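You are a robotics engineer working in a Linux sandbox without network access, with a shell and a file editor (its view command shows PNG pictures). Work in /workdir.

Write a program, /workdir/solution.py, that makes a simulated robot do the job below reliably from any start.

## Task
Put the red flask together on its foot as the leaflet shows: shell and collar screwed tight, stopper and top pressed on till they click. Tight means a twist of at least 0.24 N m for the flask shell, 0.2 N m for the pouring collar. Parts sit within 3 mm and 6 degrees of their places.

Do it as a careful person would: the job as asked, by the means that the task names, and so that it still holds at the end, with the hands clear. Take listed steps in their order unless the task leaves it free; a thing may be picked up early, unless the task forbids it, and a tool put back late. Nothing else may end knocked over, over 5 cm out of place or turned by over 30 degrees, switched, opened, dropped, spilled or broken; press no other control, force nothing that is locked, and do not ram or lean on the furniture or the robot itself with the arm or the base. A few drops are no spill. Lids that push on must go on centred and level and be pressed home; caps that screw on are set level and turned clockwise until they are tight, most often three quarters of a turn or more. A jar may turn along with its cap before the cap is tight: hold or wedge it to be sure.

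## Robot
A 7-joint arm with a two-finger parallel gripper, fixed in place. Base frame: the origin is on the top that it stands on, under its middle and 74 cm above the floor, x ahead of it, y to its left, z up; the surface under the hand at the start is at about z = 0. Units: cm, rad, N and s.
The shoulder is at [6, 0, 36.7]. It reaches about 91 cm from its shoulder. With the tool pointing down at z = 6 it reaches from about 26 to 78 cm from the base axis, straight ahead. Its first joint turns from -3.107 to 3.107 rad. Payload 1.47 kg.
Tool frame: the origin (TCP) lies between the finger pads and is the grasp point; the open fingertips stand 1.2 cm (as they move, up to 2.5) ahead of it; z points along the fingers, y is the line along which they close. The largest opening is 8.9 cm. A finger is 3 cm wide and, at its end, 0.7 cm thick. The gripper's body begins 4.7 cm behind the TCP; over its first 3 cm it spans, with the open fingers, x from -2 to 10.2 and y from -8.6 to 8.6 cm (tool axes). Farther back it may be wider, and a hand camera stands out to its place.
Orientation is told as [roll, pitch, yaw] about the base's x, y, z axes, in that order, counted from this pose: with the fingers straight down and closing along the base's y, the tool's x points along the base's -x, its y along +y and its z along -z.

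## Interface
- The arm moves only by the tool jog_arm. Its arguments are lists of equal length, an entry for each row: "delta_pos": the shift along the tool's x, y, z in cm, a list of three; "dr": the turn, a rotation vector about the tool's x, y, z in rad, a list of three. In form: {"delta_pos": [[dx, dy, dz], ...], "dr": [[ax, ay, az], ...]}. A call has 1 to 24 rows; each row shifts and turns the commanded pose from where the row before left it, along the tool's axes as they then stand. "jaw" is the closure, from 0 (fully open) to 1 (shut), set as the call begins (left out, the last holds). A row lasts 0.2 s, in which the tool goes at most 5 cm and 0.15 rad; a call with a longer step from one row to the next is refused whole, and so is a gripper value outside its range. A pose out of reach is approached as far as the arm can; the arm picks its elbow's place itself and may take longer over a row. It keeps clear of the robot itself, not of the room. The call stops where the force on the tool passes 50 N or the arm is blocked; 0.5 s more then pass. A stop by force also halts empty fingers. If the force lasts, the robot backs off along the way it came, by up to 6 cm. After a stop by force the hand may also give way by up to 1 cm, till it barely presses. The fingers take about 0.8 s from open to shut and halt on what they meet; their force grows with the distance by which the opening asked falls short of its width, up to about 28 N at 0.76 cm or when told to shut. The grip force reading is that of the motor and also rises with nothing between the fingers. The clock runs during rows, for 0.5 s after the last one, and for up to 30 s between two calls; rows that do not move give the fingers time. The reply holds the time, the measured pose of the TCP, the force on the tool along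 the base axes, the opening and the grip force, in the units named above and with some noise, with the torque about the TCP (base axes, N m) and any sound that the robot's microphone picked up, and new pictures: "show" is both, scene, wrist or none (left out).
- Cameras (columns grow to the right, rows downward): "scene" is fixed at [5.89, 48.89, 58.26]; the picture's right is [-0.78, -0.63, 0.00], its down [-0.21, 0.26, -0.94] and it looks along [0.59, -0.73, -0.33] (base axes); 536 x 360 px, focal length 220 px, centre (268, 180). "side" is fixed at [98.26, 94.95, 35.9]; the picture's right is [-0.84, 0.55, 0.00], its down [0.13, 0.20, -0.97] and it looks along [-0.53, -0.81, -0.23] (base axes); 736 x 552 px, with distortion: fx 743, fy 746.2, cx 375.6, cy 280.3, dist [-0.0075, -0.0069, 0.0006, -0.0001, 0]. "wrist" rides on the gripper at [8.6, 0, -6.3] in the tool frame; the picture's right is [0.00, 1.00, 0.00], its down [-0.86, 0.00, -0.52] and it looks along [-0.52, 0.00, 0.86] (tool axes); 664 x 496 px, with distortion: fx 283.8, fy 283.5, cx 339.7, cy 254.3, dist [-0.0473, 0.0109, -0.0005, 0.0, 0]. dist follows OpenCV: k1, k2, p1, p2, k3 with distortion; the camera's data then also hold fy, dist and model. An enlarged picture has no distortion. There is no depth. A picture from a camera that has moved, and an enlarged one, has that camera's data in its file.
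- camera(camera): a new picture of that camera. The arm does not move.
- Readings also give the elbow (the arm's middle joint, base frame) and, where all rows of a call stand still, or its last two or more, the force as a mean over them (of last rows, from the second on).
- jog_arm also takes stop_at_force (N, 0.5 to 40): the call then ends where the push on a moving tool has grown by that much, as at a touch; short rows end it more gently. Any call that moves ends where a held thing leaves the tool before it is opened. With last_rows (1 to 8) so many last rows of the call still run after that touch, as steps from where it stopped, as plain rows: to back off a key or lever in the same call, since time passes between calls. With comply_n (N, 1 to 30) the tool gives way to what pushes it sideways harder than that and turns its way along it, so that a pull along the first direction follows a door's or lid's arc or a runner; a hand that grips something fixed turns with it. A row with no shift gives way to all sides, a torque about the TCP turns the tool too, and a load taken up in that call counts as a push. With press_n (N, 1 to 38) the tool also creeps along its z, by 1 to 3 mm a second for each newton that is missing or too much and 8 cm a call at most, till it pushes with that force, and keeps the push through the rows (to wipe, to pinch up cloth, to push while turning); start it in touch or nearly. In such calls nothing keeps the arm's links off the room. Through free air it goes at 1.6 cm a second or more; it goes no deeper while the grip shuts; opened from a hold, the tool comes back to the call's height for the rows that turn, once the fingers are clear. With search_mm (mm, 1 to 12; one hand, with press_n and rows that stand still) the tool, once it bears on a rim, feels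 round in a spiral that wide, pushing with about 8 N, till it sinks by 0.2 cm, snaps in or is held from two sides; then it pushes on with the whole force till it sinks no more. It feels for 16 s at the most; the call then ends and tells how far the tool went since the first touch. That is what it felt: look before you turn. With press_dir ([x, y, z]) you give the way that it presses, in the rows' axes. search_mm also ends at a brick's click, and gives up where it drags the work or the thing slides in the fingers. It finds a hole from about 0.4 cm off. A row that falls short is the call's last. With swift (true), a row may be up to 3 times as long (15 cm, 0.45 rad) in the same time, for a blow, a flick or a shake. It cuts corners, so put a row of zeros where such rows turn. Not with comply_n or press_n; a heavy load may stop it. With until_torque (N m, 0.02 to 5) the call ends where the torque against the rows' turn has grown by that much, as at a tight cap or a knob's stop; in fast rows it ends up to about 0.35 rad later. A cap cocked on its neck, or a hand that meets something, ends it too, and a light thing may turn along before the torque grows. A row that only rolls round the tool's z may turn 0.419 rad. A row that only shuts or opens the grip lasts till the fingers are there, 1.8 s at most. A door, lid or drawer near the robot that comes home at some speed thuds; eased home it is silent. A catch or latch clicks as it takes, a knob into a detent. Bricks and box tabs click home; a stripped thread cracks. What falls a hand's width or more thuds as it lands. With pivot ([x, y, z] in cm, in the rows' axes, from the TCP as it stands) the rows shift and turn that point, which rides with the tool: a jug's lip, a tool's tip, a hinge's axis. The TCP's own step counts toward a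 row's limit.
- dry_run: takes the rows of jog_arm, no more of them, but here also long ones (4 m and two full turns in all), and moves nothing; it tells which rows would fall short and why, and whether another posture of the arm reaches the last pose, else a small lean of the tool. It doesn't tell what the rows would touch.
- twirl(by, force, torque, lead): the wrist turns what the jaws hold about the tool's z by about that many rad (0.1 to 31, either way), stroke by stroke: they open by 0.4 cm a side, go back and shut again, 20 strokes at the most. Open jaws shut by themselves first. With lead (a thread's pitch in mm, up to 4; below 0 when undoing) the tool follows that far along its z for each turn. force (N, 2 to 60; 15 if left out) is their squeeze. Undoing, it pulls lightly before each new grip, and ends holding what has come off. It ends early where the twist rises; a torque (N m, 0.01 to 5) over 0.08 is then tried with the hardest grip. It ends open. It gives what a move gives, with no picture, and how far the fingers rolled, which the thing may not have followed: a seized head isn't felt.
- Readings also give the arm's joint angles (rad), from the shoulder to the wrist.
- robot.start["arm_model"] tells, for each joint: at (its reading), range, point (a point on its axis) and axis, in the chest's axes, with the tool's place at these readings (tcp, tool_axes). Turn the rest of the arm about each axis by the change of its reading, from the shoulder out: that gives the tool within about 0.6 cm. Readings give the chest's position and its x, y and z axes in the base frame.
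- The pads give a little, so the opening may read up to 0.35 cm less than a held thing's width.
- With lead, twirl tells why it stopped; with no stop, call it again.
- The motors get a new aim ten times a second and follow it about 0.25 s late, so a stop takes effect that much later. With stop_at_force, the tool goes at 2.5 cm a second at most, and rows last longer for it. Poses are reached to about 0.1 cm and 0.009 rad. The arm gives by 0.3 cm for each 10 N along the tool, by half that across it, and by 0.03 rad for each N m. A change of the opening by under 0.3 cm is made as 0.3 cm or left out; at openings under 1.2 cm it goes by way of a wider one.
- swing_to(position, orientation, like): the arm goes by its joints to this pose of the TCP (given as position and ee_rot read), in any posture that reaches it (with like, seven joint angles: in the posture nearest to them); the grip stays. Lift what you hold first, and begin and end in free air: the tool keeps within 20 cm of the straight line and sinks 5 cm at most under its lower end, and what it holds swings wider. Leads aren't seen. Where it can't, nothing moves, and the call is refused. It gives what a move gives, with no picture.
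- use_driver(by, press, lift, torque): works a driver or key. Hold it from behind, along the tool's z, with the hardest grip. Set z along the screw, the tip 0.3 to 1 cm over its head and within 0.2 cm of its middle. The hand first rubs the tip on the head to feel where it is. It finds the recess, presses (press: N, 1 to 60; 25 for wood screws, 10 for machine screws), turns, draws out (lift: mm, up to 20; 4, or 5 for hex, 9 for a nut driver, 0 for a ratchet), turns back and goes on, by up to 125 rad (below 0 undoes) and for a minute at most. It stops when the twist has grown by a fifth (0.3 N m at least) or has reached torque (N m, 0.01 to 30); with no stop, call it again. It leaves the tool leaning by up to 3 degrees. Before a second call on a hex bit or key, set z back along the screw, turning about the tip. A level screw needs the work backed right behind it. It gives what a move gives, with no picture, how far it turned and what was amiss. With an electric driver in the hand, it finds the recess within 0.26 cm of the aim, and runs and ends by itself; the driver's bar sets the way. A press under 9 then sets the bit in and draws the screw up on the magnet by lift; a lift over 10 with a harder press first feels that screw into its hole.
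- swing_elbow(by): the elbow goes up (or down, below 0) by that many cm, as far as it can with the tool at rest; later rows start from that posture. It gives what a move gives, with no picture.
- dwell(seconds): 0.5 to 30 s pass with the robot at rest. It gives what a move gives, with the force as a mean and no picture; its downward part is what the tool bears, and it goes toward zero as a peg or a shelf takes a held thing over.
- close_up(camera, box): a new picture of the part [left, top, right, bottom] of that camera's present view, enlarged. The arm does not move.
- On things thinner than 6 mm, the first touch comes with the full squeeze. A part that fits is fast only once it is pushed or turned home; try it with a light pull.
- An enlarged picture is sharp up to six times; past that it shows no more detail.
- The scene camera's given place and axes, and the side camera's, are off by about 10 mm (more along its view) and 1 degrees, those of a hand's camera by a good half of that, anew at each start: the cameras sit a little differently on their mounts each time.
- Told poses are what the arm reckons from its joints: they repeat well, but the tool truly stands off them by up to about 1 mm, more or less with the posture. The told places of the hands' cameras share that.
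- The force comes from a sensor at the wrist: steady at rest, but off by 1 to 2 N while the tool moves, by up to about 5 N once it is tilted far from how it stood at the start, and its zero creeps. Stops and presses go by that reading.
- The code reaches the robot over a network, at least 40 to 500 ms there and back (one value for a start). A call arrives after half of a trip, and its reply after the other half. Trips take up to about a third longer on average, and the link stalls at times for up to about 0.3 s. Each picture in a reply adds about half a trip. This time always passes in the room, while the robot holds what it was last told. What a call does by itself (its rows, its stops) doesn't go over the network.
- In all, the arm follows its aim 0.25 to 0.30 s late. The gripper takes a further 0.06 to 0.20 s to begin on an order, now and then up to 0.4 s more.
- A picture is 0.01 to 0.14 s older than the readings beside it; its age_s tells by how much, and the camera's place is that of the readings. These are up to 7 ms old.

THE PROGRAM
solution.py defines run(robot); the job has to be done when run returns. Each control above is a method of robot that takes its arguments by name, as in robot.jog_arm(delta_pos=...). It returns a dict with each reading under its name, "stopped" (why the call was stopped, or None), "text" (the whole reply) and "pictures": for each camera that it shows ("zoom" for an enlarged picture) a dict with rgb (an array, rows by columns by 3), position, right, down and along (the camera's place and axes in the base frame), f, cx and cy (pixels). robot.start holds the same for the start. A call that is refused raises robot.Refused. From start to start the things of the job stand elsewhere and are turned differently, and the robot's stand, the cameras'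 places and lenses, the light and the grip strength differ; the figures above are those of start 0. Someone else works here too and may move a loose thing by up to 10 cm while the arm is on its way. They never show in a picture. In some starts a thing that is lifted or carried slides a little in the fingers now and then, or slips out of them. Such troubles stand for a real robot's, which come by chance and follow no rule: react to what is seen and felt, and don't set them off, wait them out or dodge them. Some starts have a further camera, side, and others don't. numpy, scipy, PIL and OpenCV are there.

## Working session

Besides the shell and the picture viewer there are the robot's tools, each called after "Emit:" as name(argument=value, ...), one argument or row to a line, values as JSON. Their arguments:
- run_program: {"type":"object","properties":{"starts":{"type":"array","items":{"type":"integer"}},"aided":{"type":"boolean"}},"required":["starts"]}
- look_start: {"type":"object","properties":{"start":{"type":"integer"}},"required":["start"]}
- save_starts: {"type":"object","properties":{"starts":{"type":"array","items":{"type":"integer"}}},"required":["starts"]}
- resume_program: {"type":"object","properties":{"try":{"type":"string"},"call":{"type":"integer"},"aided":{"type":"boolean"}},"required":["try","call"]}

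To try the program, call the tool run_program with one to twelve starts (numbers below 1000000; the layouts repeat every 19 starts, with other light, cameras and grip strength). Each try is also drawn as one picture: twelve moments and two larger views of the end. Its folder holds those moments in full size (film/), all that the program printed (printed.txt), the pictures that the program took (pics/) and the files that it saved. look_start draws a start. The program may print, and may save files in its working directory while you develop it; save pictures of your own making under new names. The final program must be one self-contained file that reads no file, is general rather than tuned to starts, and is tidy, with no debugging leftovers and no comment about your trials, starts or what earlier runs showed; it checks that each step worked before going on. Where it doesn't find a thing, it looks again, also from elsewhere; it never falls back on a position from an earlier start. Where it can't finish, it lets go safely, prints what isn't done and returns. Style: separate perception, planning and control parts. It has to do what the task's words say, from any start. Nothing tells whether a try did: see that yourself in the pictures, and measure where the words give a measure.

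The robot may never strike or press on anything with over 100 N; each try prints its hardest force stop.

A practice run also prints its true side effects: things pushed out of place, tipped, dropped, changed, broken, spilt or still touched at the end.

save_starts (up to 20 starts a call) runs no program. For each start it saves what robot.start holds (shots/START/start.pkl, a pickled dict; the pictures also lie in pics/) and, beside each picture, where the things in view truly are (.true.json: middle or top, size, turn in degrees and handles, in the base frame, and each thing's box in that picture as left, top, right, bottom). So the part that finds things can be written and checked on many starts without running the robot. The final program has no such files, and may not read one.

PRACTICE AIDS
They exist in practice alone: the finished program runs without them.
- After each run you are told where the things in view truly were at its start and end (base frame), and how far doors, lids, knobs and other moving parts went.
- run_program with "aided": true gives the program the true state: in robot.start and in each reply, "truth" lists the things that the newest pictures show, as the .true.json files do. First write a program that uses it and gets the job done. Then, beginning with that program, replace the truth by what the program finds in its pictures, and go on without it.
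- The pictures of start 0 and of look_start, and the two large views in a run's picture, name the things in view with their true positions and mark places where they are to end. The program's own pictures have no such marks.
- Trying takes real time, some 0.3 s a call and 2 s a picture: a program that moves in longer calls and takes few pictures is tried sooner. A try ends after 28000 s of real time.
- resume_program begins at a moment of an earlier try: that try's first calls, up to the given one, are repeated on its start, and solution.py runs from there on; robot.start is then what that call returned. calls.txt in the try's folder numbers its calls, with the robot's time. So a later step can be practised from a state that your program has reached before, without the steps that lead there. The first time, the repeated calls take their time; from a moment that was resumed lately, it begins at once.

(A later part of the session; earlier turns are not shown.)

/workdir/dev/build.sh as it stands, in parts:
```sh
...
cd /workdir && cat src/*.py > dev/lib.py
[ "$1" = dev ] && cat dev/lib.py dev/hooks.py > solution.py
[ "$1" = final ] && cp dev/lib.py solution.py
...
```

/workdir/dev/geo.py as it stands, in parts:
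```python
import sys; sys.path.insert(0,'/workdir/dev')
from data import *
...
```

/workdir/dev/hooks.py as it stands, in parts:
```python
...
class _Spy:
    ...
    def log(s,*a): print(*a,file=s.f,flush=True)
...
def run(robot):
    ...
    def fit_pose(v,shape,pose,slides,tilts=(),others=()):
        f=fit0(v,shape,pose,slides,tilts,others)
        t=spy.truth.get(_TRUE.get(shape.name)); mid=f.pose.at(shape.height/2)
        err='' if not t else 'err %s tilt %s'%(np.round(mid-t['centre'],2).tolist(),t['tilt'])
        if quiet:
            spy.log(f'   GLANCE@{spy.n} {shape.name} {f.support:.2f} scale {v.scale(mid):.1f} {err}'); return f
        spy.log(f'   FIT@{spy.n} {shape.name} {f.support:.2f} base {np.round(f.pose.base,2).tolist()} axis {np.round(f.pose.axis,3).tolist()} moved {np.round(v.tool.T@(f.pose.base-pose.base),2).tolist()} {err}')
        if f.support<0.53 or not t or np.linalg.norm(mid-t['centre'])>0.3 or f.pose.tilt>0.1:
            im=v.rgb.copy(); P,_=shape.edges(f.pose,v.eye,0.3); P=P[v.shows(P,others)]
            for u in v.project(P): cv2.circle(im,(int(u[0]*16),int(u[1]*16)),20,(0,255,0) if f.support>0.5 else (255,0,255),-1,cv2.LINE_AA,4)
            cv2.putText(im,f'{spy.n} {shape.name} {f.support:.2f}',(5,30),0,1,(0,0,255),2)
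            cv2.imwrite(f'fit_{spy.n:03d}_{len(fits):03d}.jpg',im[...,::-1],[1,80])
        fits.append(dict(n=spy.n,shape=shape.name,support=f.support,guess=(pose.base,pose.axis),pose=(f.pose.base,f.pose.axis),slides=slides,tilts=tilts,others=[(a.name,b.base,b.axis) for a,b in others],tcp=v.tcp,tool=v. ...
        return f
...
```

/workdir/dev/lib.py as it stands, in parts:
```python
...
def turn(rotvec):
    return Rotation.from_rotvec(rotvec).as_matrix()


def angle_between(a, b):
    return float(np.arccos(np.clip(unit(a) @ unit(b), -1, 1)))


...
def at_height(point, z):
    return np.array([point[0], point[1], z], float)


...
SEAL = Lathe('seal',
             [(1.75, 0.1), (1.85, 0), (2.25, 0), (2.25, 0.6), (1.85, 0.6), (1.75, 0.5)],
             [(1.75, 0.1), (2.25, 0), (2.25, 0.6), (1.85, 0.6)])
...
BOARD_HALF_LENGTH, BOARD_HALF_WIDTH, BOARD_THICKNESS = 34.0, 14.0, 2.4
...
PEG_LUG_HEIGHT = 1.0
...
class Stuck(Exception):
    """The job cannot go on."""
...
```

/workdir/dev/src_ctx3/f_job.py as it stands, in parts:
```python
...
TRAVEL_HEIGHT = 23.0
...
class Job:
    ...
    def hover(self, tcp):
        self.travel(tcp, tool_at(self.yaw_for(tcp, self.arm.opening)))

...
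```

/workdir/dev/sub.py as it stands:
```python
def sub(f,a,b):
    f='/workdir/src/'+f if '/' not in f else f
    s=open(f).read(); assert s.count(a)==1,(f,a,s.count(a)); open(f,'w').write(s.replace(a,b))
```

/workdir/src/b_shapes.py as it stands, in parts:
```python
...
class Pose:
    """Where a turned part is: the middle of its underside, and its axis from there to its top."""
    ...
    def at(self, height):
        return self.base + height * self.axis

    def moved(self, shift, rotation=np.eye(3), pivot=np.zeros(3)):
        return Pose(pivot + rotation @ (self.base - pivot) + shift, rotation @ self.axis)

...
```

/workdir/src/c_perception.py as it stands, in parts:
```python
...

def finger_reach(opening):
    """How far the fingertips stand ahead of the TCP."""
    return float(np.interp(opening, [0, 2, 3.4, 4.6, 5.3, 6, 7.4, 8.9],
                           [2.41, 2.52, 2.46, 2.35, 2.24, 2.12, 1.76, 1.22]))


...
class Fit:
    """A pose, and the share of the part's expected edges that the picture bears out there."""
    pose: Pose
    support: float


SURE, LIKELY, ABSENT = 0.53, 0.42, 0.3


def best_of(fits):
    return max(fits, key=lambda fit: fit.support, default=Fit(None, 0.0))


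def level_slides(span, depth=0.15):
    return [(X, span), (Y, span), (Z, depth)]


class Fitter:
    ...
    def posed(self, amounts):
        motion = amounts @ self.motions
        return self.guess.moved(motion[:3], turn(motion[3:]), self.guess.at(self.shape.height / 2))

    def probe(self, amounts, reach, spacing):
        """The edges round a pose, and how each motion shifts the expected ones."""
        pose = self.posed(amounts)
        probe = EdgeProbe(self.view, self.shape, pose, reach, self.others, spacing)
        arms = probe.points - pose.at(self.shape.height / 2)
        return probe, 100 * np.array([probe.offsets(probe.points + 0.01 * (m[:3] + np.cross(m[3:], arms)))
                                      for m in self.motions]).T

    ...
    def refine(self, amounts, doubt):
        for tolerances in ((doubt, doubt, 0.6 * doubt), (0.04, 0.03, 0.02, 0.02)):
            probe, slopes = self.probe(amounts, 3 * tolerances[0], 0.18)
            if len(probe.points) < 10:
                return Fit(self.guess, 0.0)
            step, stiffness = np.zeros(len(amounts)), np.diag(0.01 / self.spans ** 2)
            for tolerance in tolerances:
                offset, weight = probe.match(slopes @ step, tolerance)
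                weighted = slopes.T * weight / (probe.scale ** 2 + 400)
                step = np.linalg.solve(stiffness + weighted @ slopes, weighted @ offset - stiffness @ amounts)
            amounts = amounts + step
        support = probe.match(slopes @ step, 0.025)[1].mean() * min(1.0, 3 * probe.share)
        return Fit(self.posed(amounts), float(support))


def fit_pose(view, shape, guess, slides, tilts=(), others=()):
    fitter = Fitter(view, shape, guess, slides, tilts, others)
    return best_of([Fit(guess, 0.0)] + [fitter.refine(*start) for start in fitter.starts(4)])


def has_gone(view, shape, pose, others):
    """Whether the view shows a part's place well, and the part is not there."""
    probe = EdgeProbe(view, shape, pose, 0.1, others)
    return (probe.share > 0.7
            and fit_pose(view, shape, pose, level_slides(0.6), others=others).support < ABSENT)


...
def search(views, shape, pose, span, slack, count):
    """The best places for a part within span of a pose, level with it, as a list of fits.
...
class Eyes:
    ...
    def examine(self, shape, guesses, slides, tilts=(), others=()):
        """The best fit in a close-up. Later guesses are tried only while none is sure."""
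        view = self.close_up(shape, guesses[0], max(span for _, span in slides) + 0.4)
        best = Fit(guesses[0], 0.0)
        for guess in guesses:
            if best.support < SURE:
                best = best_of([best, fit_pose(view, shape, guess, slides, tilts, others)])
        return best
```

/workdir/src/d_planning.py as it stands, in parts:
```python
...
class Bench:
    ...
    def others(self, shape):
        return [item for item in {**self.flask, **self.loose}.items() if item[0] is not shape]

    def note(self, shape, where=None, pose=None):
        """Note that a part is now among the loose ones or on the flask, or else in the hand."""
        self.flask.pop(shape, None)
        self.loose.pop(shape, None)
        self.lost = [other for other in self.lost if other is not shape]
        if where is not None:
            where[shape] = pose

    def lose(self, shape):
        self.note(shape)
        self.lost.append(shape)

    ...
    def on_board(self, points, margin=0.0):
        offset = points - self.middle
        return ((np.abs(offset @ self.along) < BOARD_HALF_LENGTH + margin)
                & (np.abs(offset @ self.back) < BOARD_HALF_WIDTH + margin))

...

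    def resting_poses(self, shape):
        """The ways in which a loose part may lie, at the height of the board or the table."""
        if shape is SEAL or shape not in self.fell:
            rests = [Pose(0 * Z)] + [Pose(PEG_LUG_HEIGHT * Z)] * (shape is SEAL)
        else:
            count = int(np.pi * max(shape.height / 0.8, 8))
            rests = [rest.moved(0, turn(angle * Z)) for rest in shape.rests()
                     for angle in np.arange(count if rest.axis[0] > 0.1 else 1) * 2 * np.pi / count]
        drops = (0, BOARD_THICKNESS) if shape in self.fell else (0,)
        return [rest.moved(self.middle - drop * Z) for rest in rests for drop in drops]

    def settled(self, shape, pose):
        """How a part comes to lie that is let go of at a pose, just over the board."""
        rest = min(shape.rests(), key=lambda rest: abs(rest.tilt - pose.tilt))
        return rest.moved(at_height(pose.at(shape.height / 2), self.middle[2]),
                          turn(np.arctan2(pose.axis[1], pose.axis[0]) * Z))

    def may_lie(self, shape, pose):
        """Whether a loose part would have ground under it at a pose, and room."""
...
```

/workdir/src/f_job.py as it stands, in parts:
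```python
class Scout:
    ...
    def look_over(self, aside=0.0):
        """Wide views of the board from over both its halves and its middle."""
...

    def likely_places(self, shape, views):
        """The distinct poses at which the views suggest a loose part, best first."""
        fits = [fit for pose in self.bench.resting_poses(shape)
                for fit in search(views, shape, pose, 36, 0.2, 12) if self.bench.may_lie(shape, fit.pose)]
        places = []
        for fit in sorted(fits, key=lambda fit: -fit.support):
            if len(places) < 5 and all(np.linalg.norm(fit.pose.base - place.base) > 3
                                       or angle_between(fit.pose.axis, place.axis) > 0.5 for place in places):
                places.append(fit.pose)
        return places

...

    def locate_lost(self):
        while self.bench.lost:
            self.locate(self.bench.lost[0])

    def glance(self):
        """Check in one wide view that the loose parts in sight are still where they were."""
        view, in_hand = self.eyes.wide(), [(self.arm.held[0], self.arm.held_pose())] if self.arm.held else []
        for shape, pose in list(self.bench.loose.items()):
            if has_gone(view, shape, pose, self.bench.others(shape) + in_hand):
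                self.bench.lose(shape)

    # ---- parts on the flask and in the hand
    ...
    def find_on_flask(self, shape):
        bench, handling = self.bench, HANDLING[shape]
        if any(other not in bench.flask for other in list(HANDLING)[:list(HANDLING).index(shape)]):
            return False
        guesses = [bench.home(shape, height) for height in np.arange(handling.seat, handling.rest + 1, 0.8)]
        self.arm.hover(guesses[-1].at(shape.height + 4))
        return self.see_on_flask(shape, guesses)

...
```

```bash
cd /workdir && python3 - <<'EOF'
import sys; sys.path.insert(0,'/workdir/dev')
from sub import sub
sub('c_perception.py','''    """A pose, and the share of the part's expected edges that the picture bears out there."""
    pose: Pose
    support: float


SURE, LIKELY, ABSENT = 0.53, 0.42, 0.3


def best_of(fits):
    return max(fits, key=lambda fit: fit.support, default=Fit(None, 0.0))
''','''    """A pose, and the share of the part's expected edges that the picture bears out there."""
    pose: Pose
    support: float = 0.0
    edge_points: int = 1

    @property
    def evidence(self):
        """Of two well supported poses, the one that explains more edges has more of this."""
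        return (self.support - LIKELY) * self.edge_points


def best_of(fits):
    return max(fits, key=lambda fit: fit.support)
''')
sub('c_perception.py','''def finger_reach(opening):''','''SURE, LIKELY, ABSENT = 0.53, 0.41, 0.3   # how well a picture's edges support a part's pose


def finger_reach(opening):''')
sub('c_perception.py','return Fit(self.guess, 0.0)','return Fit(self.guess)')
sub('c_perception.py','[Fit(guess, 0.0)]','[Fit(guess)]')
sub('c_perception.py','Fit(guesses[0], 0.0)','Fit(guesses[0])')
sub('c_perception.py','return Fit(self.posed(amounts), float(support))','return Fit(self.posed(amounts), float(support), len(probe.points))')
sub('c_perception.py','''def has_gone(view, shape, pose, others):
    """Whether the view shows a part's place well, and the part is not there."""''','''def seems_gone(view, shape, pose, others):
    """Whether the view shows a part's place well, but not the part."""''')
sub('c_perception.py','others=others).support < ABSENT)','others=others).support < LIKELY)')
sub('d_planning.py','''    def resting_poses(self, shape):
        """The ways in which a loose part may lie, at the height of the board or the table."""
        if shape is SEAL or shape not in self.fell:
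            rests = [Pose(0 * Z)] + [Pose(PEG_LUG_HEIGHT * Z)] * (shape is SEAL)
        else:
            count = int(np.pi * max(shape.height / 0.8, 8))
            rests = [rest.moved(0, turn(angle * Z)) for rest in shape.rests()
                     for angle in np.arange(count if rest.axis[0] > 0.1 else 1) * 2 * np.pi / count]
        drops = (0, BOARD_THICKNESS) if shape in self.fell else (0,)
        return [rest.moved(self.middle - drop * Z) for rest in rests for drop in drops]
''','''    def resting_poses(self, shape, on_side):
        """The ways in which a loose part may lie, on its side or on end, on the board or the table."""
        if on_side:
            count = int(np.pi * max(shape.height / 0.9, 6))
            rests = [rest.moved(0, turn(2 * np.pi * k / count * Z))
                     for rest in shape.rests() if rest.axis[0] > 0.1 for k in range(count)]
        elif shape is SEAL:
            rests = [Pose(PEG_LUG_HEIGHT * Z), Pose(0 * Z)]
        else:
            rests = [Pose(0 * Z)] + [Pose(shape.height * Z, -Z)] * (shape in self.fell)
        drops = (0, BOARD_THICKNESS) if shape in self.fell else (0,)
        return [rest.moved(self.middle - drop * Z) for rest in rests for drop in drops]
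''')
s=open('src/f_job.py').read()
a=s.index('    def likely_places('); b=s.index('    def locate_lost(')
s=s[:a]+'''    def likely_places(self, shape, views, on_side):
        """The distinct poses at which the views suggest a loose part, best first."""
        fits = [fit for pose in self.bench.resting_poses(shape, on_side)
                for fit in search(views, shape, pose, 36, 0.2, 12) if self.bench.may_lie(shape, fit.pose)]
        places = []
        for fit in sorted(fits, key=lambda fit: -fit.support):
            if len(places) < 5 and all(np.linalg.norm(fit.pose.base - place.base) > 3
                                       or angle_between(fit.pose.axis, place.axis) > 0.5 for place in places):
                places.append(fit.pose)
        return places

    def examine_loose(self, shape, pose, span):
        tilts = [(Z, 0.6 / max(shape.height, 3)), (np.cross(Z, pose.axis), 0.05)]
        return self.eyes.examine(shape, [pose], level_slides(span), tilts if abs(pose.axis[2]) < 0.9 else (),
                                 self.bench.others(shape))

    def examine_from_over(self, shape, pose):
        """The best fit near a pose; a part that fell is tried either way round."""
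        middle = pose.at(shape.height / 2)
        with suppress(Mishap):
            self.arm.hover(at_height(middle, TRAVEL_HEIGHT))
        fit = self.examine_loose(shape, pose, 1.5)
        if shape in self.bench.fell and shape is not SEAL and fit.support > ABSENT:
            middle = fit.pose.at(shape.height / 2)
            reversed_pose = self.bench.settled(shape, Pose(2 * middle - fit.pose.base, -fit.pose.axis))
            fit = max(fit, self.examine_loose(shape, reversed_pose, 0.8), key=lambda fit: fit.evidence)
        return fit

    def find_loose(self, shape, views, on_side=False):
        """Look closely at the likely places: from here, then from over each. Returns whether found."""
        bench, places, best = self.bench, self.likely_places(shape, views, on_side), Fit(None)
        for place in [] if shape in bench.fell else places:
            if best.support < SURE:
                best = best_of([best, self.examine_loose(shape, place, 2.5)])
        for place in places:
            if best.support < SURE:
                best = best_of([best, self.examine_from_over(shape, place)])
        if best.support < LIKELY:
            return False
        bench.note(shape, bench.loose, best.pose)
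        if shape is SEAL and bench.peg is None:
            bench.peg = best.pose.base
        return True

    def locate(self, shape):
        """Look for a part on the board, on the flask and fallen over, and again from other sides."""
        for aside in (0.0, 0.0, -1.6, 3.1):
            views = self.look_over(aside)
            if self.find_loose(shape, views) or self.find_on_flask(shape):
                return
            if shape in self.bench.fell and self.find_loose(shape, views, on_side=True):
                return
            self.bench.fell.add(shape)
        raise Stuck(f'the {shape.name} was not found')

'''+s[b:]
open('src/f_job.py','w').write(s)
sub('f_job.py','''            if has_gone(view, shape, pose, self.bench.others(shape) + in_hand):
                self.bench.lose(shape)
''','''            others = self.bench.others(shape) + in_hand
            if (seems_gone(view, shape, pose, others)
                    and self.eyes.examine(shape, [pose], level_slides(0.8), (), others).support < ABSENT):
                self.bench.lose(shape)
''')
sub('d_planning.py','''        """How a part comes to lie that is let go of at a pose, just over the board."""
        rest = min(shape.rests(), key=lambda rest: abs(rest.tilt - pose.tilt))
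        return rest.moved(at_height(pose.at(shape.height / 2), self.middle[2]),
                          turn(np.arctan2(pose.axis[1], pose.axis[0]) * Z))
''','''        """The resting pose on the board or the table that is nearest to a pose."""
        rest = min(shape.rests(), key=lambda rest: abs(rest.tilt - pose.tilt))
        middle = pose.at(shape.height / 2)
        ground = self.middle[2] - (0 if self.on_board(middle) else BOARD_THICKNESS)
        return rest.moved(at_height(middle, ground), turn(np.arctan2(pose.axis[1], pose.axis[0]) * Z))
''')
s=open('dev/hooks.py').read().replace('has_gone','seems_gone').replace("{f.support:.2f} base","{f.support:.2f} ev {f.evidence:.0f} base"); open('dev/hooks.py','w').write(s)
EOF
dev/build.sh dev
cat > dev/sum.py <<'EOF'
# sum.py runprefix : one line per run
import sys,glob,re
for d in sorted(glob.glob('/workdir/runs/'+sys.argv[1]+'*')):
    try: L=open(d+'/log.txt').read().split('\n')
    except FileNotFoundError: continue
    pecks={}; cur=None
    for l in L:
        if l.startswith('== set_on'): cur=l.split()[2]
        elif l.startswith('== ') and not l.startswith('== set_on'): cur=None
        elif cur and 'stop_at_force' in l: pecks[cur]=pecks.get(cur,0)+1
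    fast=[l.split()[2] for l in L if l.startswith('== fasten')]
    maxF=max([abs(float(x)) for l in L for m in re.findall(r'F=\[([^\]]*)\]',l) for x in m.split(',')]+[0])
    tz=[float(m) for l in L for m in re.findall(r'Tz=([-0-9.]+)',l)]
    print(d.split('/')[-1],'pecks',{k:v for k,v in pecks.items() if v>(2 if k=='shell' else 1)},'refasten',[f for i,f in enumerate(fast) if f in fast[:i]],'raise',sum(l.startswith('== raise_up') for l in L),'Fmax',maxF,'Tmax',max(tz+[0]),L[-2][:9],[l.strip()[:90] for l in L if 'TRUEMOVE' in l])
EOF
```

```text
(no output)
```

Emit:
run_program(
  starts=[46,49,16,100,101,102,103,104,105,106,107,108],
  aided=true,
)

```text
start 46: the program ran to its end; ended at 539 s after 312 calls; force stops 0; side effects: none; picture: runs/030_start46/film.png
truly, at the start (base frame, cm): rubber cushion middle [54.0, 32.3, 3.3], turned -135.0 degrees; glass liner middle [44.4, 5.8, 9.3], turned -135.0 degrees; neck seal middle [60.7, 38.3, 3.7], turned -135.0 degrees; flask shell middle [36.6, -2.0, 9.8], turned -135.0 degrees; pouring collar middle [35.6, 14.6, 3.7], turned -135.0 degrees; flask stopper middle [29.2, 8.3, 4.2], turned -135.0 degrees; flask top middle [63.9, 28.1, 4.8], turned -135.0 degrees
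truly, at the end (base frame, cm): rubber cushion middle [49.1, 18.9, 3.8], turned -137.0 degrees; glass liner middle [49.1, 18.8, 10.2], turned -73.0 degrees; neck seal middle [49.1, 18.8, 15.9], turned -140.0 degrees; flask shell middle [49.0, 18.9, 10.8], turned -136.0 degrees; pouring collar middle [49.0, 18.9, 17.9], turned 176.0 degrees; flask stopper middle [49.0, 18.9, 19.1], turned -135.0 degrees; flask top middle [49.0, 18.9, 19.5], turned -135.0 degrees; flask foot middle [49.0, 18.9, 3.5], turned -137.0 degrees; flask board middle [49.0, 18.9, 1.8], turned -135.0 degrees; flask leaflet middle [80.0, 12.4, 13.3], turned -136.0 degrees
The flask is assembled.

start 49: the program ran to its end; ended at 517 s after 297 calls; force stops 0; side effects: none; picture: runs/030_start49/film.png
truly, at the start (base frame, cm): rubber cushion middle [54.0, 25.2, 3.3], turned -135.0 degrees; glass liner middle [44.4, -1.3, 9.3], turned -135.0 degrees; neck seal middle [60.7, 31.2, 3.7], turned -135.0 degrees; flask shell middle [36.6, -9.1, 9.8], turned -135.0 degrees; pouring collar middle [35.6, 7.6, 3.7], turned -135.0 degrees; flask stopper middle [29.2, 1.2, 4.2], turned -135.0 degrees; flask top middle [63.9, 21.0, 4.8], turned -135.0 degrees; flask foot middle [49.0, 11.8, 3.5], turned -135.0 degrees; flask board middle [49.0, 11.8, 1.8], turned -135.0 degrees
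truly, at the end (base frame, cm): rubber cushion middle [49.0, 11.8, 3.8], turned -136.0 degrees; glass liner middle [48.9, 11.8, 10.2], turned -71.0 degrees; neck seal middle [49.0, 11.7, 15.9], turned -139.0 degrees; flask shell middle [49.0, 11.8, 10.8], turned -136.0 degrees; pouring collar middle [49.0, 11.8, 17.9], turned 177.0 degrees; flask stopper middle [49.0, 11.8, 19.1], turned -134.0 degrees; flask top middle [49.0, 11.8, 19.5], turned -135.0 degrees; flask foot middle [49.0, 11.8, 3.5], turned -136.0 degrees; flask board middle [49.0, 11.8, 1.8], turned -135.0 degrees; flask leaflet middle [78.7, 4.2, 13.3], turned -133.0 degrees
The flask is assembled.

start 16: the program ran to its end; ended at 678 s after 442 calls; force stops 0; side effects: none; picture: runs/030_start16/film.png
truly, at the start (base frame, cm): rubber cushion middle [54.0, 25.2, 3.3], turned -135.0 degrees; glass liner middle [44.4, -1.3, 9.3], turned -135.0 degrees; neck seal middle [60.7, 31.2, 3.7], turned -135.0 degrees; flask shell middle [36.6, -9.1, 9.8], turned -135.0 degrees; pouring collar middle [35.6, 7.6, 3.7], turned -135.0 degrees; flask stopper middle [29.2, 1.2, 4.2], turned -135.0 degrees; flask top middle [63.9, 21.0, 4.8], turned -135.0 degrees; flask foot middle [49.0, 11.8, 3.5], turned -135.0 degrees; flask board middle [49.0, 11.8, 1.8], turned -135.0 degrees
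truly, at the end (base frame, cm): rubber cushion middle [49.0, 11.8, 3.8], turned -159.0 degrees; glass liner middle [49.1, 11.8, 10.2], turned -71.0 degrees; neck seal middle [49.1, 11.7, 15.9], turned -137.0 degrees; flask shell middle [49.0, 11.8, 10.8], turned -136.0 degrees; pouring collar middle [49.0, 11.8, 17.9], turned 177.0 degrees; flask stopper middle [49.0, 11.8, 19.1], turned -135.0 degrees; flask top middle [49.0, 11.8, 19.5], turned -135.0 degrees; flask foot middle [49.0, 11.8, 3.5], turned -136.0 degrees; flask board middle [49.0, 11.8, 1.8], turned -135.0 degrees; flask leaflet middle [84.3, 10.7, 13.3], turned -135.0 degrees
The cushion: it is no longer where it was; looking again.
The seal: it is not seen in the fingers; looking again.
The seal: it is not seen in the fingers; looking again.
The flask is assembled.

start 100: the program ran to its end; ended at 648 s after 323 calls; force stops 0; side effects: none; picture: runs/030_start100/film.png
truly, at the start (base frame, cm): rubber cushion middle [54.0, 25.2, 3.3], turned -135.0 degrees; glass liner middle [44.4, -1.3, 9.3], turned -135.0 degrees; neck seal middle [60.7, 31.2, 3.7], turned -135.0 degrees; flask shell middle [36.6, -9.1, 9.8], turned -135.0 degrees; pouring collar middle [35.6, 7.6, 3.7], turned -135.0 degrees; flask stopper middle [29.2, 1.2, 4.2], turned -135.0 degrees; flask top middle [63.9, 21.0, 4.8], turned -135.0 degrees; flask foot middle [49.0, 11.8, 3.5], turned -135.0 degrees; flask board middle [49.0, 11.8, 1.8], turned -135.0 degrees
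truly, at the end (base frame, cm): rubber cushion middle [49.0, 11.8, 3.8], turned -136.0 degrees; glass liner middle [49.1, 11.7, 10.2], turned -70.0 degrees; neck seal middle [49.2, 11.7, 15.9], turned -138.0 degrees; flask shell middle [49.1, 11.8, 10.8], turned -130.0 degrees; pouring collar middle [49.1, 11.8, 17.9], turned 178.0 degrees; flask stopper middle [49.1, 11.8, 19.1], turned -131.0 degrees; flask top middle [49.1, 11.8, 19.5], turned -135.0 degrees; flask foot middle [49.1, 11.8, 3.5], turned -136.0 degrees; flask board middle [49.0, 11.8, 1.8], turned -135.0 degrees; flask leaflet middle [84.9, 11.0, 13.3], turned -133.0 degrees
The flask is assembled.

start 101: the program ran to its end; ended at 620 s after 311 calls; force stops 0; side effects: none; picture: runs/030_start101/film.png
truly, at the start (base frame, cm): rubber cushion middle [50.4, 21.7, 3.3], turned -135.0 degrees; glass liner middle [40.9, -4.8, 9.3], turned -135.0 degrees; neck seal middle [57.1, 27.7, 3.7], turned -135.0 degrees; flask shell middle [33.1, -12.6, 9.8], turned -135.0 degrees; pouring collar middle [32.0, 4.0, 3.7], turned -135.0 degrees; flask stopper middle [25.7, -2.3, 4.2], turned -135.0 degrees; flask top middle [60.3, 17.5, 4.8], turned -135.0 degrees
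truly, at the end (base frame, cm): rubber cushion middle [45.5, 8.3, 3.8], turned -136.0 degrees; glass liner middle [45.6, 8.3, 10.2], turned -71.0 degrees; neck seal middle [45.6, 8.3, 15.9], turned -140.0 degrees; flask shell middle [45.5, 8.3, 10.8], turned -136.0 degrees; pouring collar middle [45.5, 8.3, 17.9], turned -90.0 degrees; flask stopper middle [45.5, 8.3, 19.1], turned -130.0 degrees; flask top middle [45.5, 8.3, 19.5], turned -135.0 degrees; flask foot middle [45.5, 8.3, 3.5], turned -136.0 degrees; flask board middle [45.5, 8.3, 1.8], turned -135.0 degrees; flask leaflet middle [83.4, 9.6, 13.3], turned -133.0 degrees
The flask is assembled.

start 102: the program ran to its end; ended at 594 s after 302 calls; force stops 0; side effects: none; picture: runs/030_start102/film.png
truly, at the start (base frame, cm): rubber cushion middle [61.0, 25.2, 3.3], turned -135.0 degrees; glass liner middle [51.5, -1.3, 9.3], turned -135.0 degrees; neck seal middle [67.7, 31.2, 3.7], turned -135.0 degrees; flask shell middle [43.7, -9.1, 9.8], turned -135.0 degrees; pouring collar middle [42.6, 7.6, 3.7], turned -135.0 degrees; flask stopper middle [36.3, 1.2, 4.2], turned -135.0 degrees; flask top middle [70.9, 21.0, 4.8], turned -135.0 degrees
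truly, at the end (base frame, cm): rubber cushion middle [56.1, 11.8, 3.8], turned -137.0 degrees; glass liner middle [56.2, 11.8, 10.2], turned -72.0 degrees; neck seal middle [56.2, 11.7, 15.9], turned -140.0 degrees; flask shell middle [56.1, 11.8, 10.8], turned -137.0 degrees; pouring collar middle [56.1, 11.8, 17.9], turned -138.0 degrees; flask stopper middle [56.1, 11.8, 19.1], turned -135.0 degrees; flask top middle [56.1, 11.8, 19.5], turned -135.0 degrees; flask foot middle [56.1, 11.8, 3.5], turned -137.0 degrees; flask board middle [56.1, 11.8, 1.8], turned -135.0 degrees; flask leaflet middle [93.5, 11.2, 13.3], turned -134.0 degrees
The flask is assembled.

start 103: the program ran to its end; ended at 568 s after 304 calls; force stops 0; side effects: none; picture: runs/030_start103/film.png
truly, at the start (base frame, cm): rubber cushion middle [54.0, 32.3, 3.3], turned -135.0 degrees; glass liner middle [44.4, 5.8, 9.3], turned -135.0 degrees; neck seal middle [60.7, 38.3, 3.7], turned -135.0 degrees; flask shell middle [36.6, -2.0, 9.8], turned -135.0 degrees; pouring collar middle [35.6, 14.6, 3.7], turned -135.0 degrees; flask stopper middle [29.2, 8.3, 4.2], turned -135.0 degrees; flask top middle [63.9, 28.1, 4.8], turned -135.0 degrees; flask foot middle [49.0, 18.9, 3.5], turned -135.0 degrees; flask board middle [49.0, 18.9, 1.8], turned -135.0 degrees; flask leaflet middle [80.0, 12.4, 13.3], turned -136.0 degrees
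truly, at the end (base frame, cm): rubber cushion middle [49.0, 18.9, 3.8], turned -137.0 degrees; glass liner middle [49.1, 18.9, 10.2], turned -70.0 degrees; neck seal middle [49.0, 18.9, 15.9], turned -136.0 degrees; flask shell middle [49.0, 18.9, 10.8], turned -137.0 degrees; pouring collar middle [49.0, 18.9, 17.9], turned -180.0 degrees; flask stopper middle [49.0, 18.9, 19.1], turned -134.0 degrees; flask top middle [49.0, 18.9, 19.5], turned -135.0 degrees; flask foot middle [49.0, 18.9, 3.5], turned -137.0 degrees; flask board middle [49.0, 18.9, 1.8], turned -135.0 degrees; flask leaflet middle [80.0, 12.4, 13.3], turned -136.0 degrees
The flask is assembled.

start 104: the program ran to its end; ended at 578 s after 331 calls; force stops 0; side effects: none; picture: runs/030_start104/film.png
truly, at the start (base frame, cm): rubber cushion middle [54.0, 18.2, 3.3], turned -135.0 degrees; glass liner middle [44.4, -8.3, 9.3], turned -135.0 degrees; neck seal middle [60.7, 24.2, 3.7], turned -135.0 degrees; flask shell middle [36.6, -16.1, 9.8], turned -135.0 degrees; pouring collar middle [35.6, 0.5, 3.7], turned -135.0 degrees; flask stopper middle [29.2, -5.9, 4.2], turned -135.0 degrees; flask top middle [63.9, 13.9, 4.8], turned -135.0 degrees; flask foot middle [49.0, 4.7, 3.5], turned -135.0 degrees; flask board middle [49.0, 4.7, 1.8], turned -135.0 degrees
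truly, at the end (base frame, cm): rubber cushion middle [49.0, 4.7, 3.8], turned -139.0 degrees; glass liner middle [49.1, 4.7, 10.2], turned -52.0 degrees; neck seal middle [49.2, 4.7, 15.9], turned -135.0 degrees; flask shell middle [49.1, 4.7, 10.8], turned -136.0 degrees; pouring collar middle [49.1, 4.7, 17.9], turned -134.0 degrees; flask stopper middle [49.1, 4.7, 19.1], turned -135.0 degrees; flask top middle [49.1, 4.7, 19.5], turned -135.0 degrees; flask foot middle [49.1, 4.7, 3.5], turned -136.0 degrees; flask board middle [49.0, 4.7, 1.8], turned -135.0 degrees; flask leaflet middle [87.7, 5.2, 13.3], turned -134.0 degrees
The cushion: it is no longer where it was; looking again.
The flask is assembled.

start 105: the program ran to its end; ended at 575 s after 320 calls; force stops 0; side effects: none; picture: runs/030_start105/film.png
truly, at the start (base frame, cm): rubber cushion middle [57.5, 28.8, 3.3], turned -135.0 degrees; glass liner middle [47.9, 2.3, 9.3], turned -135.0 degrees; neck seal middle [64.2, 34.8, 3.7], turned -135.0 degrees; flask shell middle [40.2, -5.5, 9.8], turned -135.0 degrees; pouring collar middle [39.1, 11.1, 3.7], turned -135.0 degrees; flask stopper middle [32.7, 4.7, 4.2], turned -135.0 degrees; flask top middle [67.4, 24.5, 4.8], turned -135.0 degrees
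truly, at the end (base frame, cm): rubber cushion middle [52.6, 15.4, 3.8], turned -137.0 degrees; glass liner middle [52.7, 15.4, 10.2], turned -71.0 degrees; neck seal middle [52.7, 15.3, 15.9], turned -139.0 degrees; flask shell middle [52.6, 15.3, 10.8], turned -137.0 degrees; pouring collar middle [52.6, 15.3, 17.9], turned 174.0 degrees; flask stopper middle [52.6, 15.3, 19.1], turned -135.0 degrees; flask top middle [52.6, 15.3, 19.5], turned -137.0 degrees; flask foot middle [52.6, 15.3, 3.5], turned -137.0 degrees; flask board middle [52.5, 15.3, 1.8], turned -135.0 degrees; flask leaflet middle [90.0, 14.6, 13.3], turned -135.0 degrees
The top: it is no longer where it was; looking again.
The flask is assembled.

start 106: the program ran to its end; ended at 526 s after 313 calls; force stops 0; side effects: none; picture: runs/030_start106/film.png
truly, at the start (base frame, cm): rubber cushion middle [54.0, 25.2, 3.3], turned -135.0 degrees; glass liner middle [44.4, -1.3, 9.3], turned -135.0 degrees; neck seal middle [60.7, 31.2, 3.7], turned -135.0 degrees; flask shell middle [36.6, -9.1, 9.8], turned -135.0 degrees; pouring collar middle [35.6, 7.6, 3.7], turned -135.0 degrees; flask stopper middle [29.2, 1.2, 4.2], turned -135.0 degrees; flask top middle [63.9, 21.0, 4.8], turned -135.0 degrees; flask foot middle [49.0, 11.8, 3.5], turned -135.0 degrees; flask board middle [49.0, 11.8, 1.8], turned -135.0 degrees
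truly, at the end (base frame, cm): rubber cushion middle [49.1, 11.8, 3.8], turned -136.0 degrees; glass liner middle [49.0, 11.9, 10.2], turned -71.0 degrees; neck seal middle [49.0, 11.8, 15.9], turned -139.0 degrees; flask shell middle [49.0, 11.8, 10.8], turned -137.0 degrees; pouring collar middle [49.0, 11.8, 17.9], turned -176.0 degrees; flask stopper middle [49.0, 11.8, 19.1], turned -135.0 degrees; flask top middle [49.0, 11.8, 19.5], turned -135.0 degrees; flask foot middle [49.0, 11.8, 3.5], turned -137.0 degrees; flask board middle [49.0, 11.8, 1.8], turned -135.0 degrees; flask leaflet middle [78.7, 4.2, 13.3], turned -133.0 degrees
The flask is assembled.

start 107: the program ran to its end; ended at 529 s after 317 calls; force stops 0; side effects: none; picture: runs/030_start107/film.png
truly, at the start (base frame, cm): rubber cushion middle [50.4, 21.7, 3.3], turned -135.0 degrees; glass liner middle [40.9, -4.8, 9.3], turned -135.0 degrees; neck seal middle [57.1, 27.7, 3.7], turned -135.0 degrees; flask shell middle [33.1, -12.6, 9.8], turned -135.0 degrees; pouring collar middle [32.0, 4.0, 3.7], turned -135.0 degrees; flask stopper middle [25.7, -2.3, 4.2], turned -135.0 degrees; flask top middle [60.3, 17.5, 4.8], turned -135.0 degrees; flask foot middle [45.5, 8.3, 3.5], turned -135.0 degrees; flask board middle [45.5, 8.3, 1.8], turned -135.0 degrees
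truly, at the end (base frame, cm): rubber cushion middle [45.5, 8.3, 3.8], turned -134.0 degrees; glass liner middle [45.4, 8.3, 10.2], turned -70.0 degrees; neck seal middle [45.4, 8.3, 15.9], turned -136.0 degrees; flask shell middle [45.5, 8.3, 10.8], turned -137.0 degrees; pouring collar middle [45.5, 8.3, 17.9], turned -131.0 degrees; flask stopper middle [45.5, 8.3, 19.1], turned -135.0 degrees; flask top middle [45.5, 8.3, 19.5], turned -135.0 degrees; flask foot middle [45.5, 8.3, 3.5], turned -137.0 degrees; flask board middle [45.5, 8.3, 1.8], turned -135.0 degrees; flask leaflet middle [84.6, 10.6, 13.3], turned -134.0 degrees
truly, parts that move: brown carton back bottom flap turns from 90 (shut) to 0 (open) degrees: 0 at the start, 0 to 0 on the way, 0 at the end; brown carton front bottom flap turns from 90 (shut) to 0 (open) degrees: 0 at the start, 0 to 0 on the way, 0 at the end; brown carton left bottom flap turns from 90 (shut) to 0 (open) degrees: 0 at the start, 0 to 0 on the way, 0 at the end; brown carton right bottom flap turns from 90 (shut) to 0 (open) degrees: -0 at the start, -0 to -0 on the way, -0 at the end
The shell: it slipped out of the fingers; looking again.
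The flask is assembled.

start 108: the program ran to its end; ended at 634 s after 347 calls; force stops 0; side effects: none; picture: runs/030_start108/film.png
truly, at the start (base frame, cm): rubber cushion middle [54.0, 18.2, 3.3], turned -135.0 degrees; glass liner middle [44.4, -8.4, 9.3], turned -135.0 degrees; neck seal middle [60.7, 24.2, 3.7], turned -135.0 degrees; flask shell middle [36.6, -16.1, 9.8], turned -135.0 degrees; pouring collar middle [35.6, 0.5, 3.7], turned -135.0 degrees; flask stopper middle [29.2, -5.9, 4.2], turned -135.0 degrees; flask top middle [63.9, 13.9, 4.8], turned -135.0 degrees; flask foot middle [49.0, 4.7, 3.5], turned -135.0 degrees; flask board middle [49.0, 4.7, 1.8], turned -135.0 degrees
truly, at the end (base frame, cm): rubber cushion middle [49.1, 4.7, 3.8], turned -132.0 degrees; glass liner middle [49.1, 4.7, 10.2], turned -67.0 degrees; neck seal middle [49.2, 4.8, 15.9], turned -141.0 degrees; flask shell middle [49.0, 4.7, 10.8], turned -136.0 degrees; pouring collar middle [49.0, 4.7, 17.9], turned -130.0 degrees; flask stopper middle [49.0, 4.7, 19.1], turned -134.0 degrees; flask top middle [49.0, 4.7, 19.5], turned -129.0 degrees; flask foot middle [49.0, 4.7, 3.5], turned -136.0 degrees; flask board middle [49.0, 4.7, 1.8], turned -135.0 degrees; flask leaflet middle [87.3, 6.8, 13.3], turned -135.0 degrees
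The cushion: it is no longer where it was; looking again.
The cushion: it is not seen in the fingers; looking again.
The flask is assembled.
```

```bash
cd /workdir && cp dev/lib.py dev/good_v1.py && python3 dev/sum.py 030; for s in 16 108; do echo "--- $s"; grep -B9 -A4 "!! \(pick\|set_on\) Mishap('it is not seen in the f" runs/030_start$s/log.txt | cut -c1-190 | sed 's/jog_a //'; done
```

```text
030_start100 pecks {'collar': 2, 'stopper': 2} refasten [] raise 0 Fmax 28.8 Tmax 0.42 cpu 42.14 []
030_start101 pecks {'stopper': 2} refasten [] raise 0 Fmax 26.8 Tmax 0.55 cpu 40.54 []
030_start102 pecks {} refasten [] raise 0 Fmax 28.3 Tmax 0.44 cpu 39.40 []
030_start103 pecks {} refasten [] raise 0 Fmax 26.8 Tmax 0.52 cpu 39.78 []
030_start104 pecks {'liner': 5} refasten [] raise 0 Fmax 28.3 Tmax 0.49 cpu 42.28 []
030_start105 pecks {} refasten [] raise 0 Fmax 28.8 Tmax 0.45 cpu 40.17 []
030_start106 pecks {'collar': 3} refasten [] raise 0 Fmax 27.1 Tmax 0.47 cpu 39.26 []
030_start107 pecks {} refasten [] raise 0 Fmax 29.0 Tmax 0.53 cpu 51.94 ['TRUEMOVE tall divider [23.6, -1.7, -34.6] [20.4, -4.9, -34.6] 0 during flask stopper', 'TRUEMOVE tall divider [20.4, -4.9, -34.6] [23.6, -1.7, -34.6] 0 during flask stopper', 'TRUEMOVE tall divider [23.6, -1.7, -34.6] [20.4, -4.9, -34.6] 0 during flask stopper', 'TRUEMOVE tall divider [20.4, -4.9, -34.6] [23.6, -1.7, -34.6] 0 during flask stopper', 'TRUEMOVE tall divider [23.6, -1.7, -34.6] [20.4, -4.9, -34.6] 0 during flask stopper', 'TRUEMOVE tall divider [20.4, -4.9, -34.6] [23.6, -1.7, -34.6] 0 during flask stopper', 'TRUEMOVE tall divider [23.6, -1.7, -34.6] [20.4, -4.9, -34.6] 0 during flask stopper', 'TRUEMOVE tall divider [20.4, -4.9, -34.6] [23.6, -1.7, -34.6] 0 during flask stopper', 'TRUEMOVE tall divider [23.6, -1.7, -34.6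] [20.4, -4.9, -34.6] 0 during flask stopper', 'TRUEMOVE tall divider [20.4, -4.9, -34.6] [23.6, -1.7, -34.6] 0 during flask stopper', 'TRUEMOVE tall divider [23.6, -1.7, -34.6] [20.4, -4.9, -34.6] 0 during flask stopper']
030_start108 pecks {'liner': 2} refasten [] raise 0 Fmax 26.0 Tmax 0.52 cpu 45.51 []
030_start16 pecks {} refasten ['seal', 'seal'] raise 0 Fmax 37.2 Tmax 0.44 cpu 56.18 []
030_start46 pecks {} refasten [] raise 0 Fmax 27.0 Tmax 0.45 cpu 40.42 []
030_start49 pecks {} refasten [] raise 0 Fmax 27.6 Tmax 0.43 cpu 41.66 []
--- 16
   FIT@123 seal 0.65 ev 48 base [60.77, 31.35, 5.25] axis [0.007, 0.01, 1.0] moved [-0.02, 0.06, 0.06] err [0.08, 0.05, 0.05] tilt 1
== set_on seal (call 124)
125 n=22 t=167.4 p=[49.21,11.78,20.32] e=[0.007,0.0,-0.801] F=[0.2,0.0,0.0] Tz=0.0 w=4.4 g=0.1 j7=-2.03
   FIT@126 seal 0.18 ev -46 base [48.98, 12.29, 17.96] axis [0.071, -0.068, 0.995] moved [0.54, 0.11, 0.58] err [-0.3, 0.47, 1.56] tilt 22
   FIT@126 seal 0.15 ev -53 base [48.91, 12.39, 18.57] axis [-0.165, 0.173, 0.971] moved [0.71, 0.13, -0.02] err [-0.44, 0.64, 2.16] tilt 22
   FIT@126 seal 0.29 ev -24 base [48.98, 12.36, 17.7] axis [0.163, -0.154, 0.975] moved [0.54, 0.15, 0.84] err [-0.27, 0.51, 1.29] tilt 22
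   FIT@126 seal 0.26 ev -27 base [48.94, 12.15, 16.66] axis [0.047, -0.044, 0.998] moved [0.47, -0.02, 1.08] err [-0.34, 0.34, 0.26] tilt 22
   FIT@126 seal 0.18 ev -48 base [49.13, 12.02, 17.78] axis [-0.143, 0.15, 0.978] moved [0.29, 0.03, -0.04] err [-0.21, 0.26, 1.38] tilt 22
   FIT@126 seal 0.28 ev -25 base [49.03, 12.29, 17.6] axis [0.154, -0.146, 0.977] moved [0.46, 0.14, 0.14] err [-0.23, 0.45, 1.2] tilt 22
!! set_on Mishap('it is not seen in the fingers')
== let_go (call 126)
== put_down (call 126)
127 n=18 t=173.0 p=[51.44,26.5,6.54] e=[0.002,0.0,-0.801] F=[0.1,-0.1,0.0] Tz=-0.01 w=4.4 g=0.0 j7=-1.576
128 stop_at_force=2.5 n=12 t=175.4 p=[51.45,26.6,4.82] e=[0.004,0.0,-0.801] F=[0.2,-0.3,0.0] Tz=0.0 w=4.4 g=0.3 j7=-1.562 TOUCH
--
   GLANCE@229 stopper 0.52 scale 10.9 err [-0.21, 0.2, 0.1] tilt 0
== set_on seal (call 229)
230 n=10 t=285.1 p=[48.7,12.51,22.43] e=[-0.016,0.007,-0.799] F=[0.3,-0.2,-0.1] Tz=-0.01 w=4.35 g=0.0 j7=-2.026
   FIT@231 seal 0.21 ev -45 base [48.64, 12.26, 17.95] axis [0.061, -0.062, 0.996] moved [0.49, -0.14, 0.77] err [-0.54, 0.34, 1.55] tilt 21
   FIT@231 seal 0.17 ev -54 base [48.82, 12.11, 17.97] axis [-0.067, 0.075, 0.995] moved [0.62, -0.11, 0.89] err [-0.4, 0.23, 1.57] tilt 21
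   FIT@231 seal 0.26 ev -33 base [48.44, 12.49, 18.01] axis [0.191, -0.197, 0.962] moved [0.42, -0.12, 0.63] err [-0.71, 0.53, 1.6] tilt 21
   FIT@231 seal 0.27 ev -30 base [48.95, 12.23, 17.21] axis [0.025, -0.022, 0.999] moved [0.24, 0.08, 0.71] err [-0.24, 0.32, 0.81] tilt 21
   FIT@231 seal 0.20 ev -47 base [49.08, 11.96, 17.26] axis [-0.125, 0.132, 0.983] moved [0.33, -0.01, 0.8] err [-0.15, 0.1, 0.86] tilt 21
   FIT@231 seal 0.28 ev -26 base [48.87, 12.33, 16.99] axis [0.178, -0.179, 0.968] moved [-0.01, 0.1, 0.85] err [-0.28, 0.38, 0.58] tilt 21
!! set_on Mishap('it is not seen in the fingers')
== let_go (call 231)
== put_down (call 231)
232 n=17 t=290.5 p=[50.74,27.13,8.24] e=[-0.007,0.009,-0.797] F=[0.5,-0.3,-0.1] Tz=0.0 w=4.35 g=0.0 j7=-1.576
233 stop_at_force=2.5 n=12 t=293.6 p=[50.78,27.16,5.26] e=[-0.007,0.009,-0.797] F=[0.4,-0.5,0.1] Tz=0.0 w=4.35 g=0.2 j7=-1.553
--- 108
   FIT@66 cushion 0.67 ev 74 base [47.48, 17.71, 4.27] axis [0.002, -0.003, 1.0] moved [0.03, -0.09, -0.02] err [-0.12, 0.01, 0.07] tilt 0
== set_on cushion (call 67)
68 n=9 t=110.2 p=[48.98,4.76,9.19] e=[0.0,0.0,-0.784] F=[0.4,-0.2,0.0] Tz=0.0 w=4.28 g=0.1 j7=-2.143
   FIT@69 cushion 0.13 ev -82 base [48.93, 4.71, 5.99] axis [0.003, -0.005, 1.0] moved [-0.0, -0.0, 0.0] err [1.13, -10.99, 3.59] tilt 0
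   FIT@69 cushion 0.14 ev -81 base [48.66, 5.14, 5.58] axis [-0.131, 0.128, 0.983] moved [0.78, 0.12, 0.43] err [0.74, -10.44, 3.17] tilt 0
   FIT@69 cushion 0.24 ev -51 base [48.23, 5.44, 5.21] axis [0.184, -0.177, 0.967] moved [0.72, 0.03, 0.8] err [0.6, -10.42, 2.78] tilt 0
   FIT@69 cushion 0.25 ev -48 base [48.53, 5.17, 4.33] axis [-0.001, -0.001, 1.0] moved [0.6, 0.04, 0.86] err [0.73, -10.53, 1.93] tilt 0
   FIT@69 cushion 0.21 ev -59 base [48.52, 5.13, 4.45] axis [-0.059, 0.057, 0.997] moved [0.87, 0.0, 0.76] err [0.66, -10.52, 2.05] tilt 0
   FIT@69 cushion 0.34 ev -20 base [48.07, 5.58, 5.06] axis [0.146, -0.144, 0.979] moved [0.93, 0.01, 0.15] err [0.4, -10.25, 2.64] tilt 0
!! set_on Mishap('it is not seen in the fingers')
== let_go (call 69)
== put_down (call 69)
70 n=10 t=114.9 p=[51.14,19.59,7.64] e=[-0.002,-0.002,-0.785] F=[0.0,0.1,-0.2] Tz=-0.01 w=4.28 g=0.1 j7=-1.822
71 stop_at_force=2.5 n=12 t=117.0 p=[51.17,19.57,6.31] e=[-0.002,-0.002,-0.785] F=[0.2,-0.2,0.0] Tz=0.0 w=4.28 g=0.0 j7=-1.817 TOUCH
```

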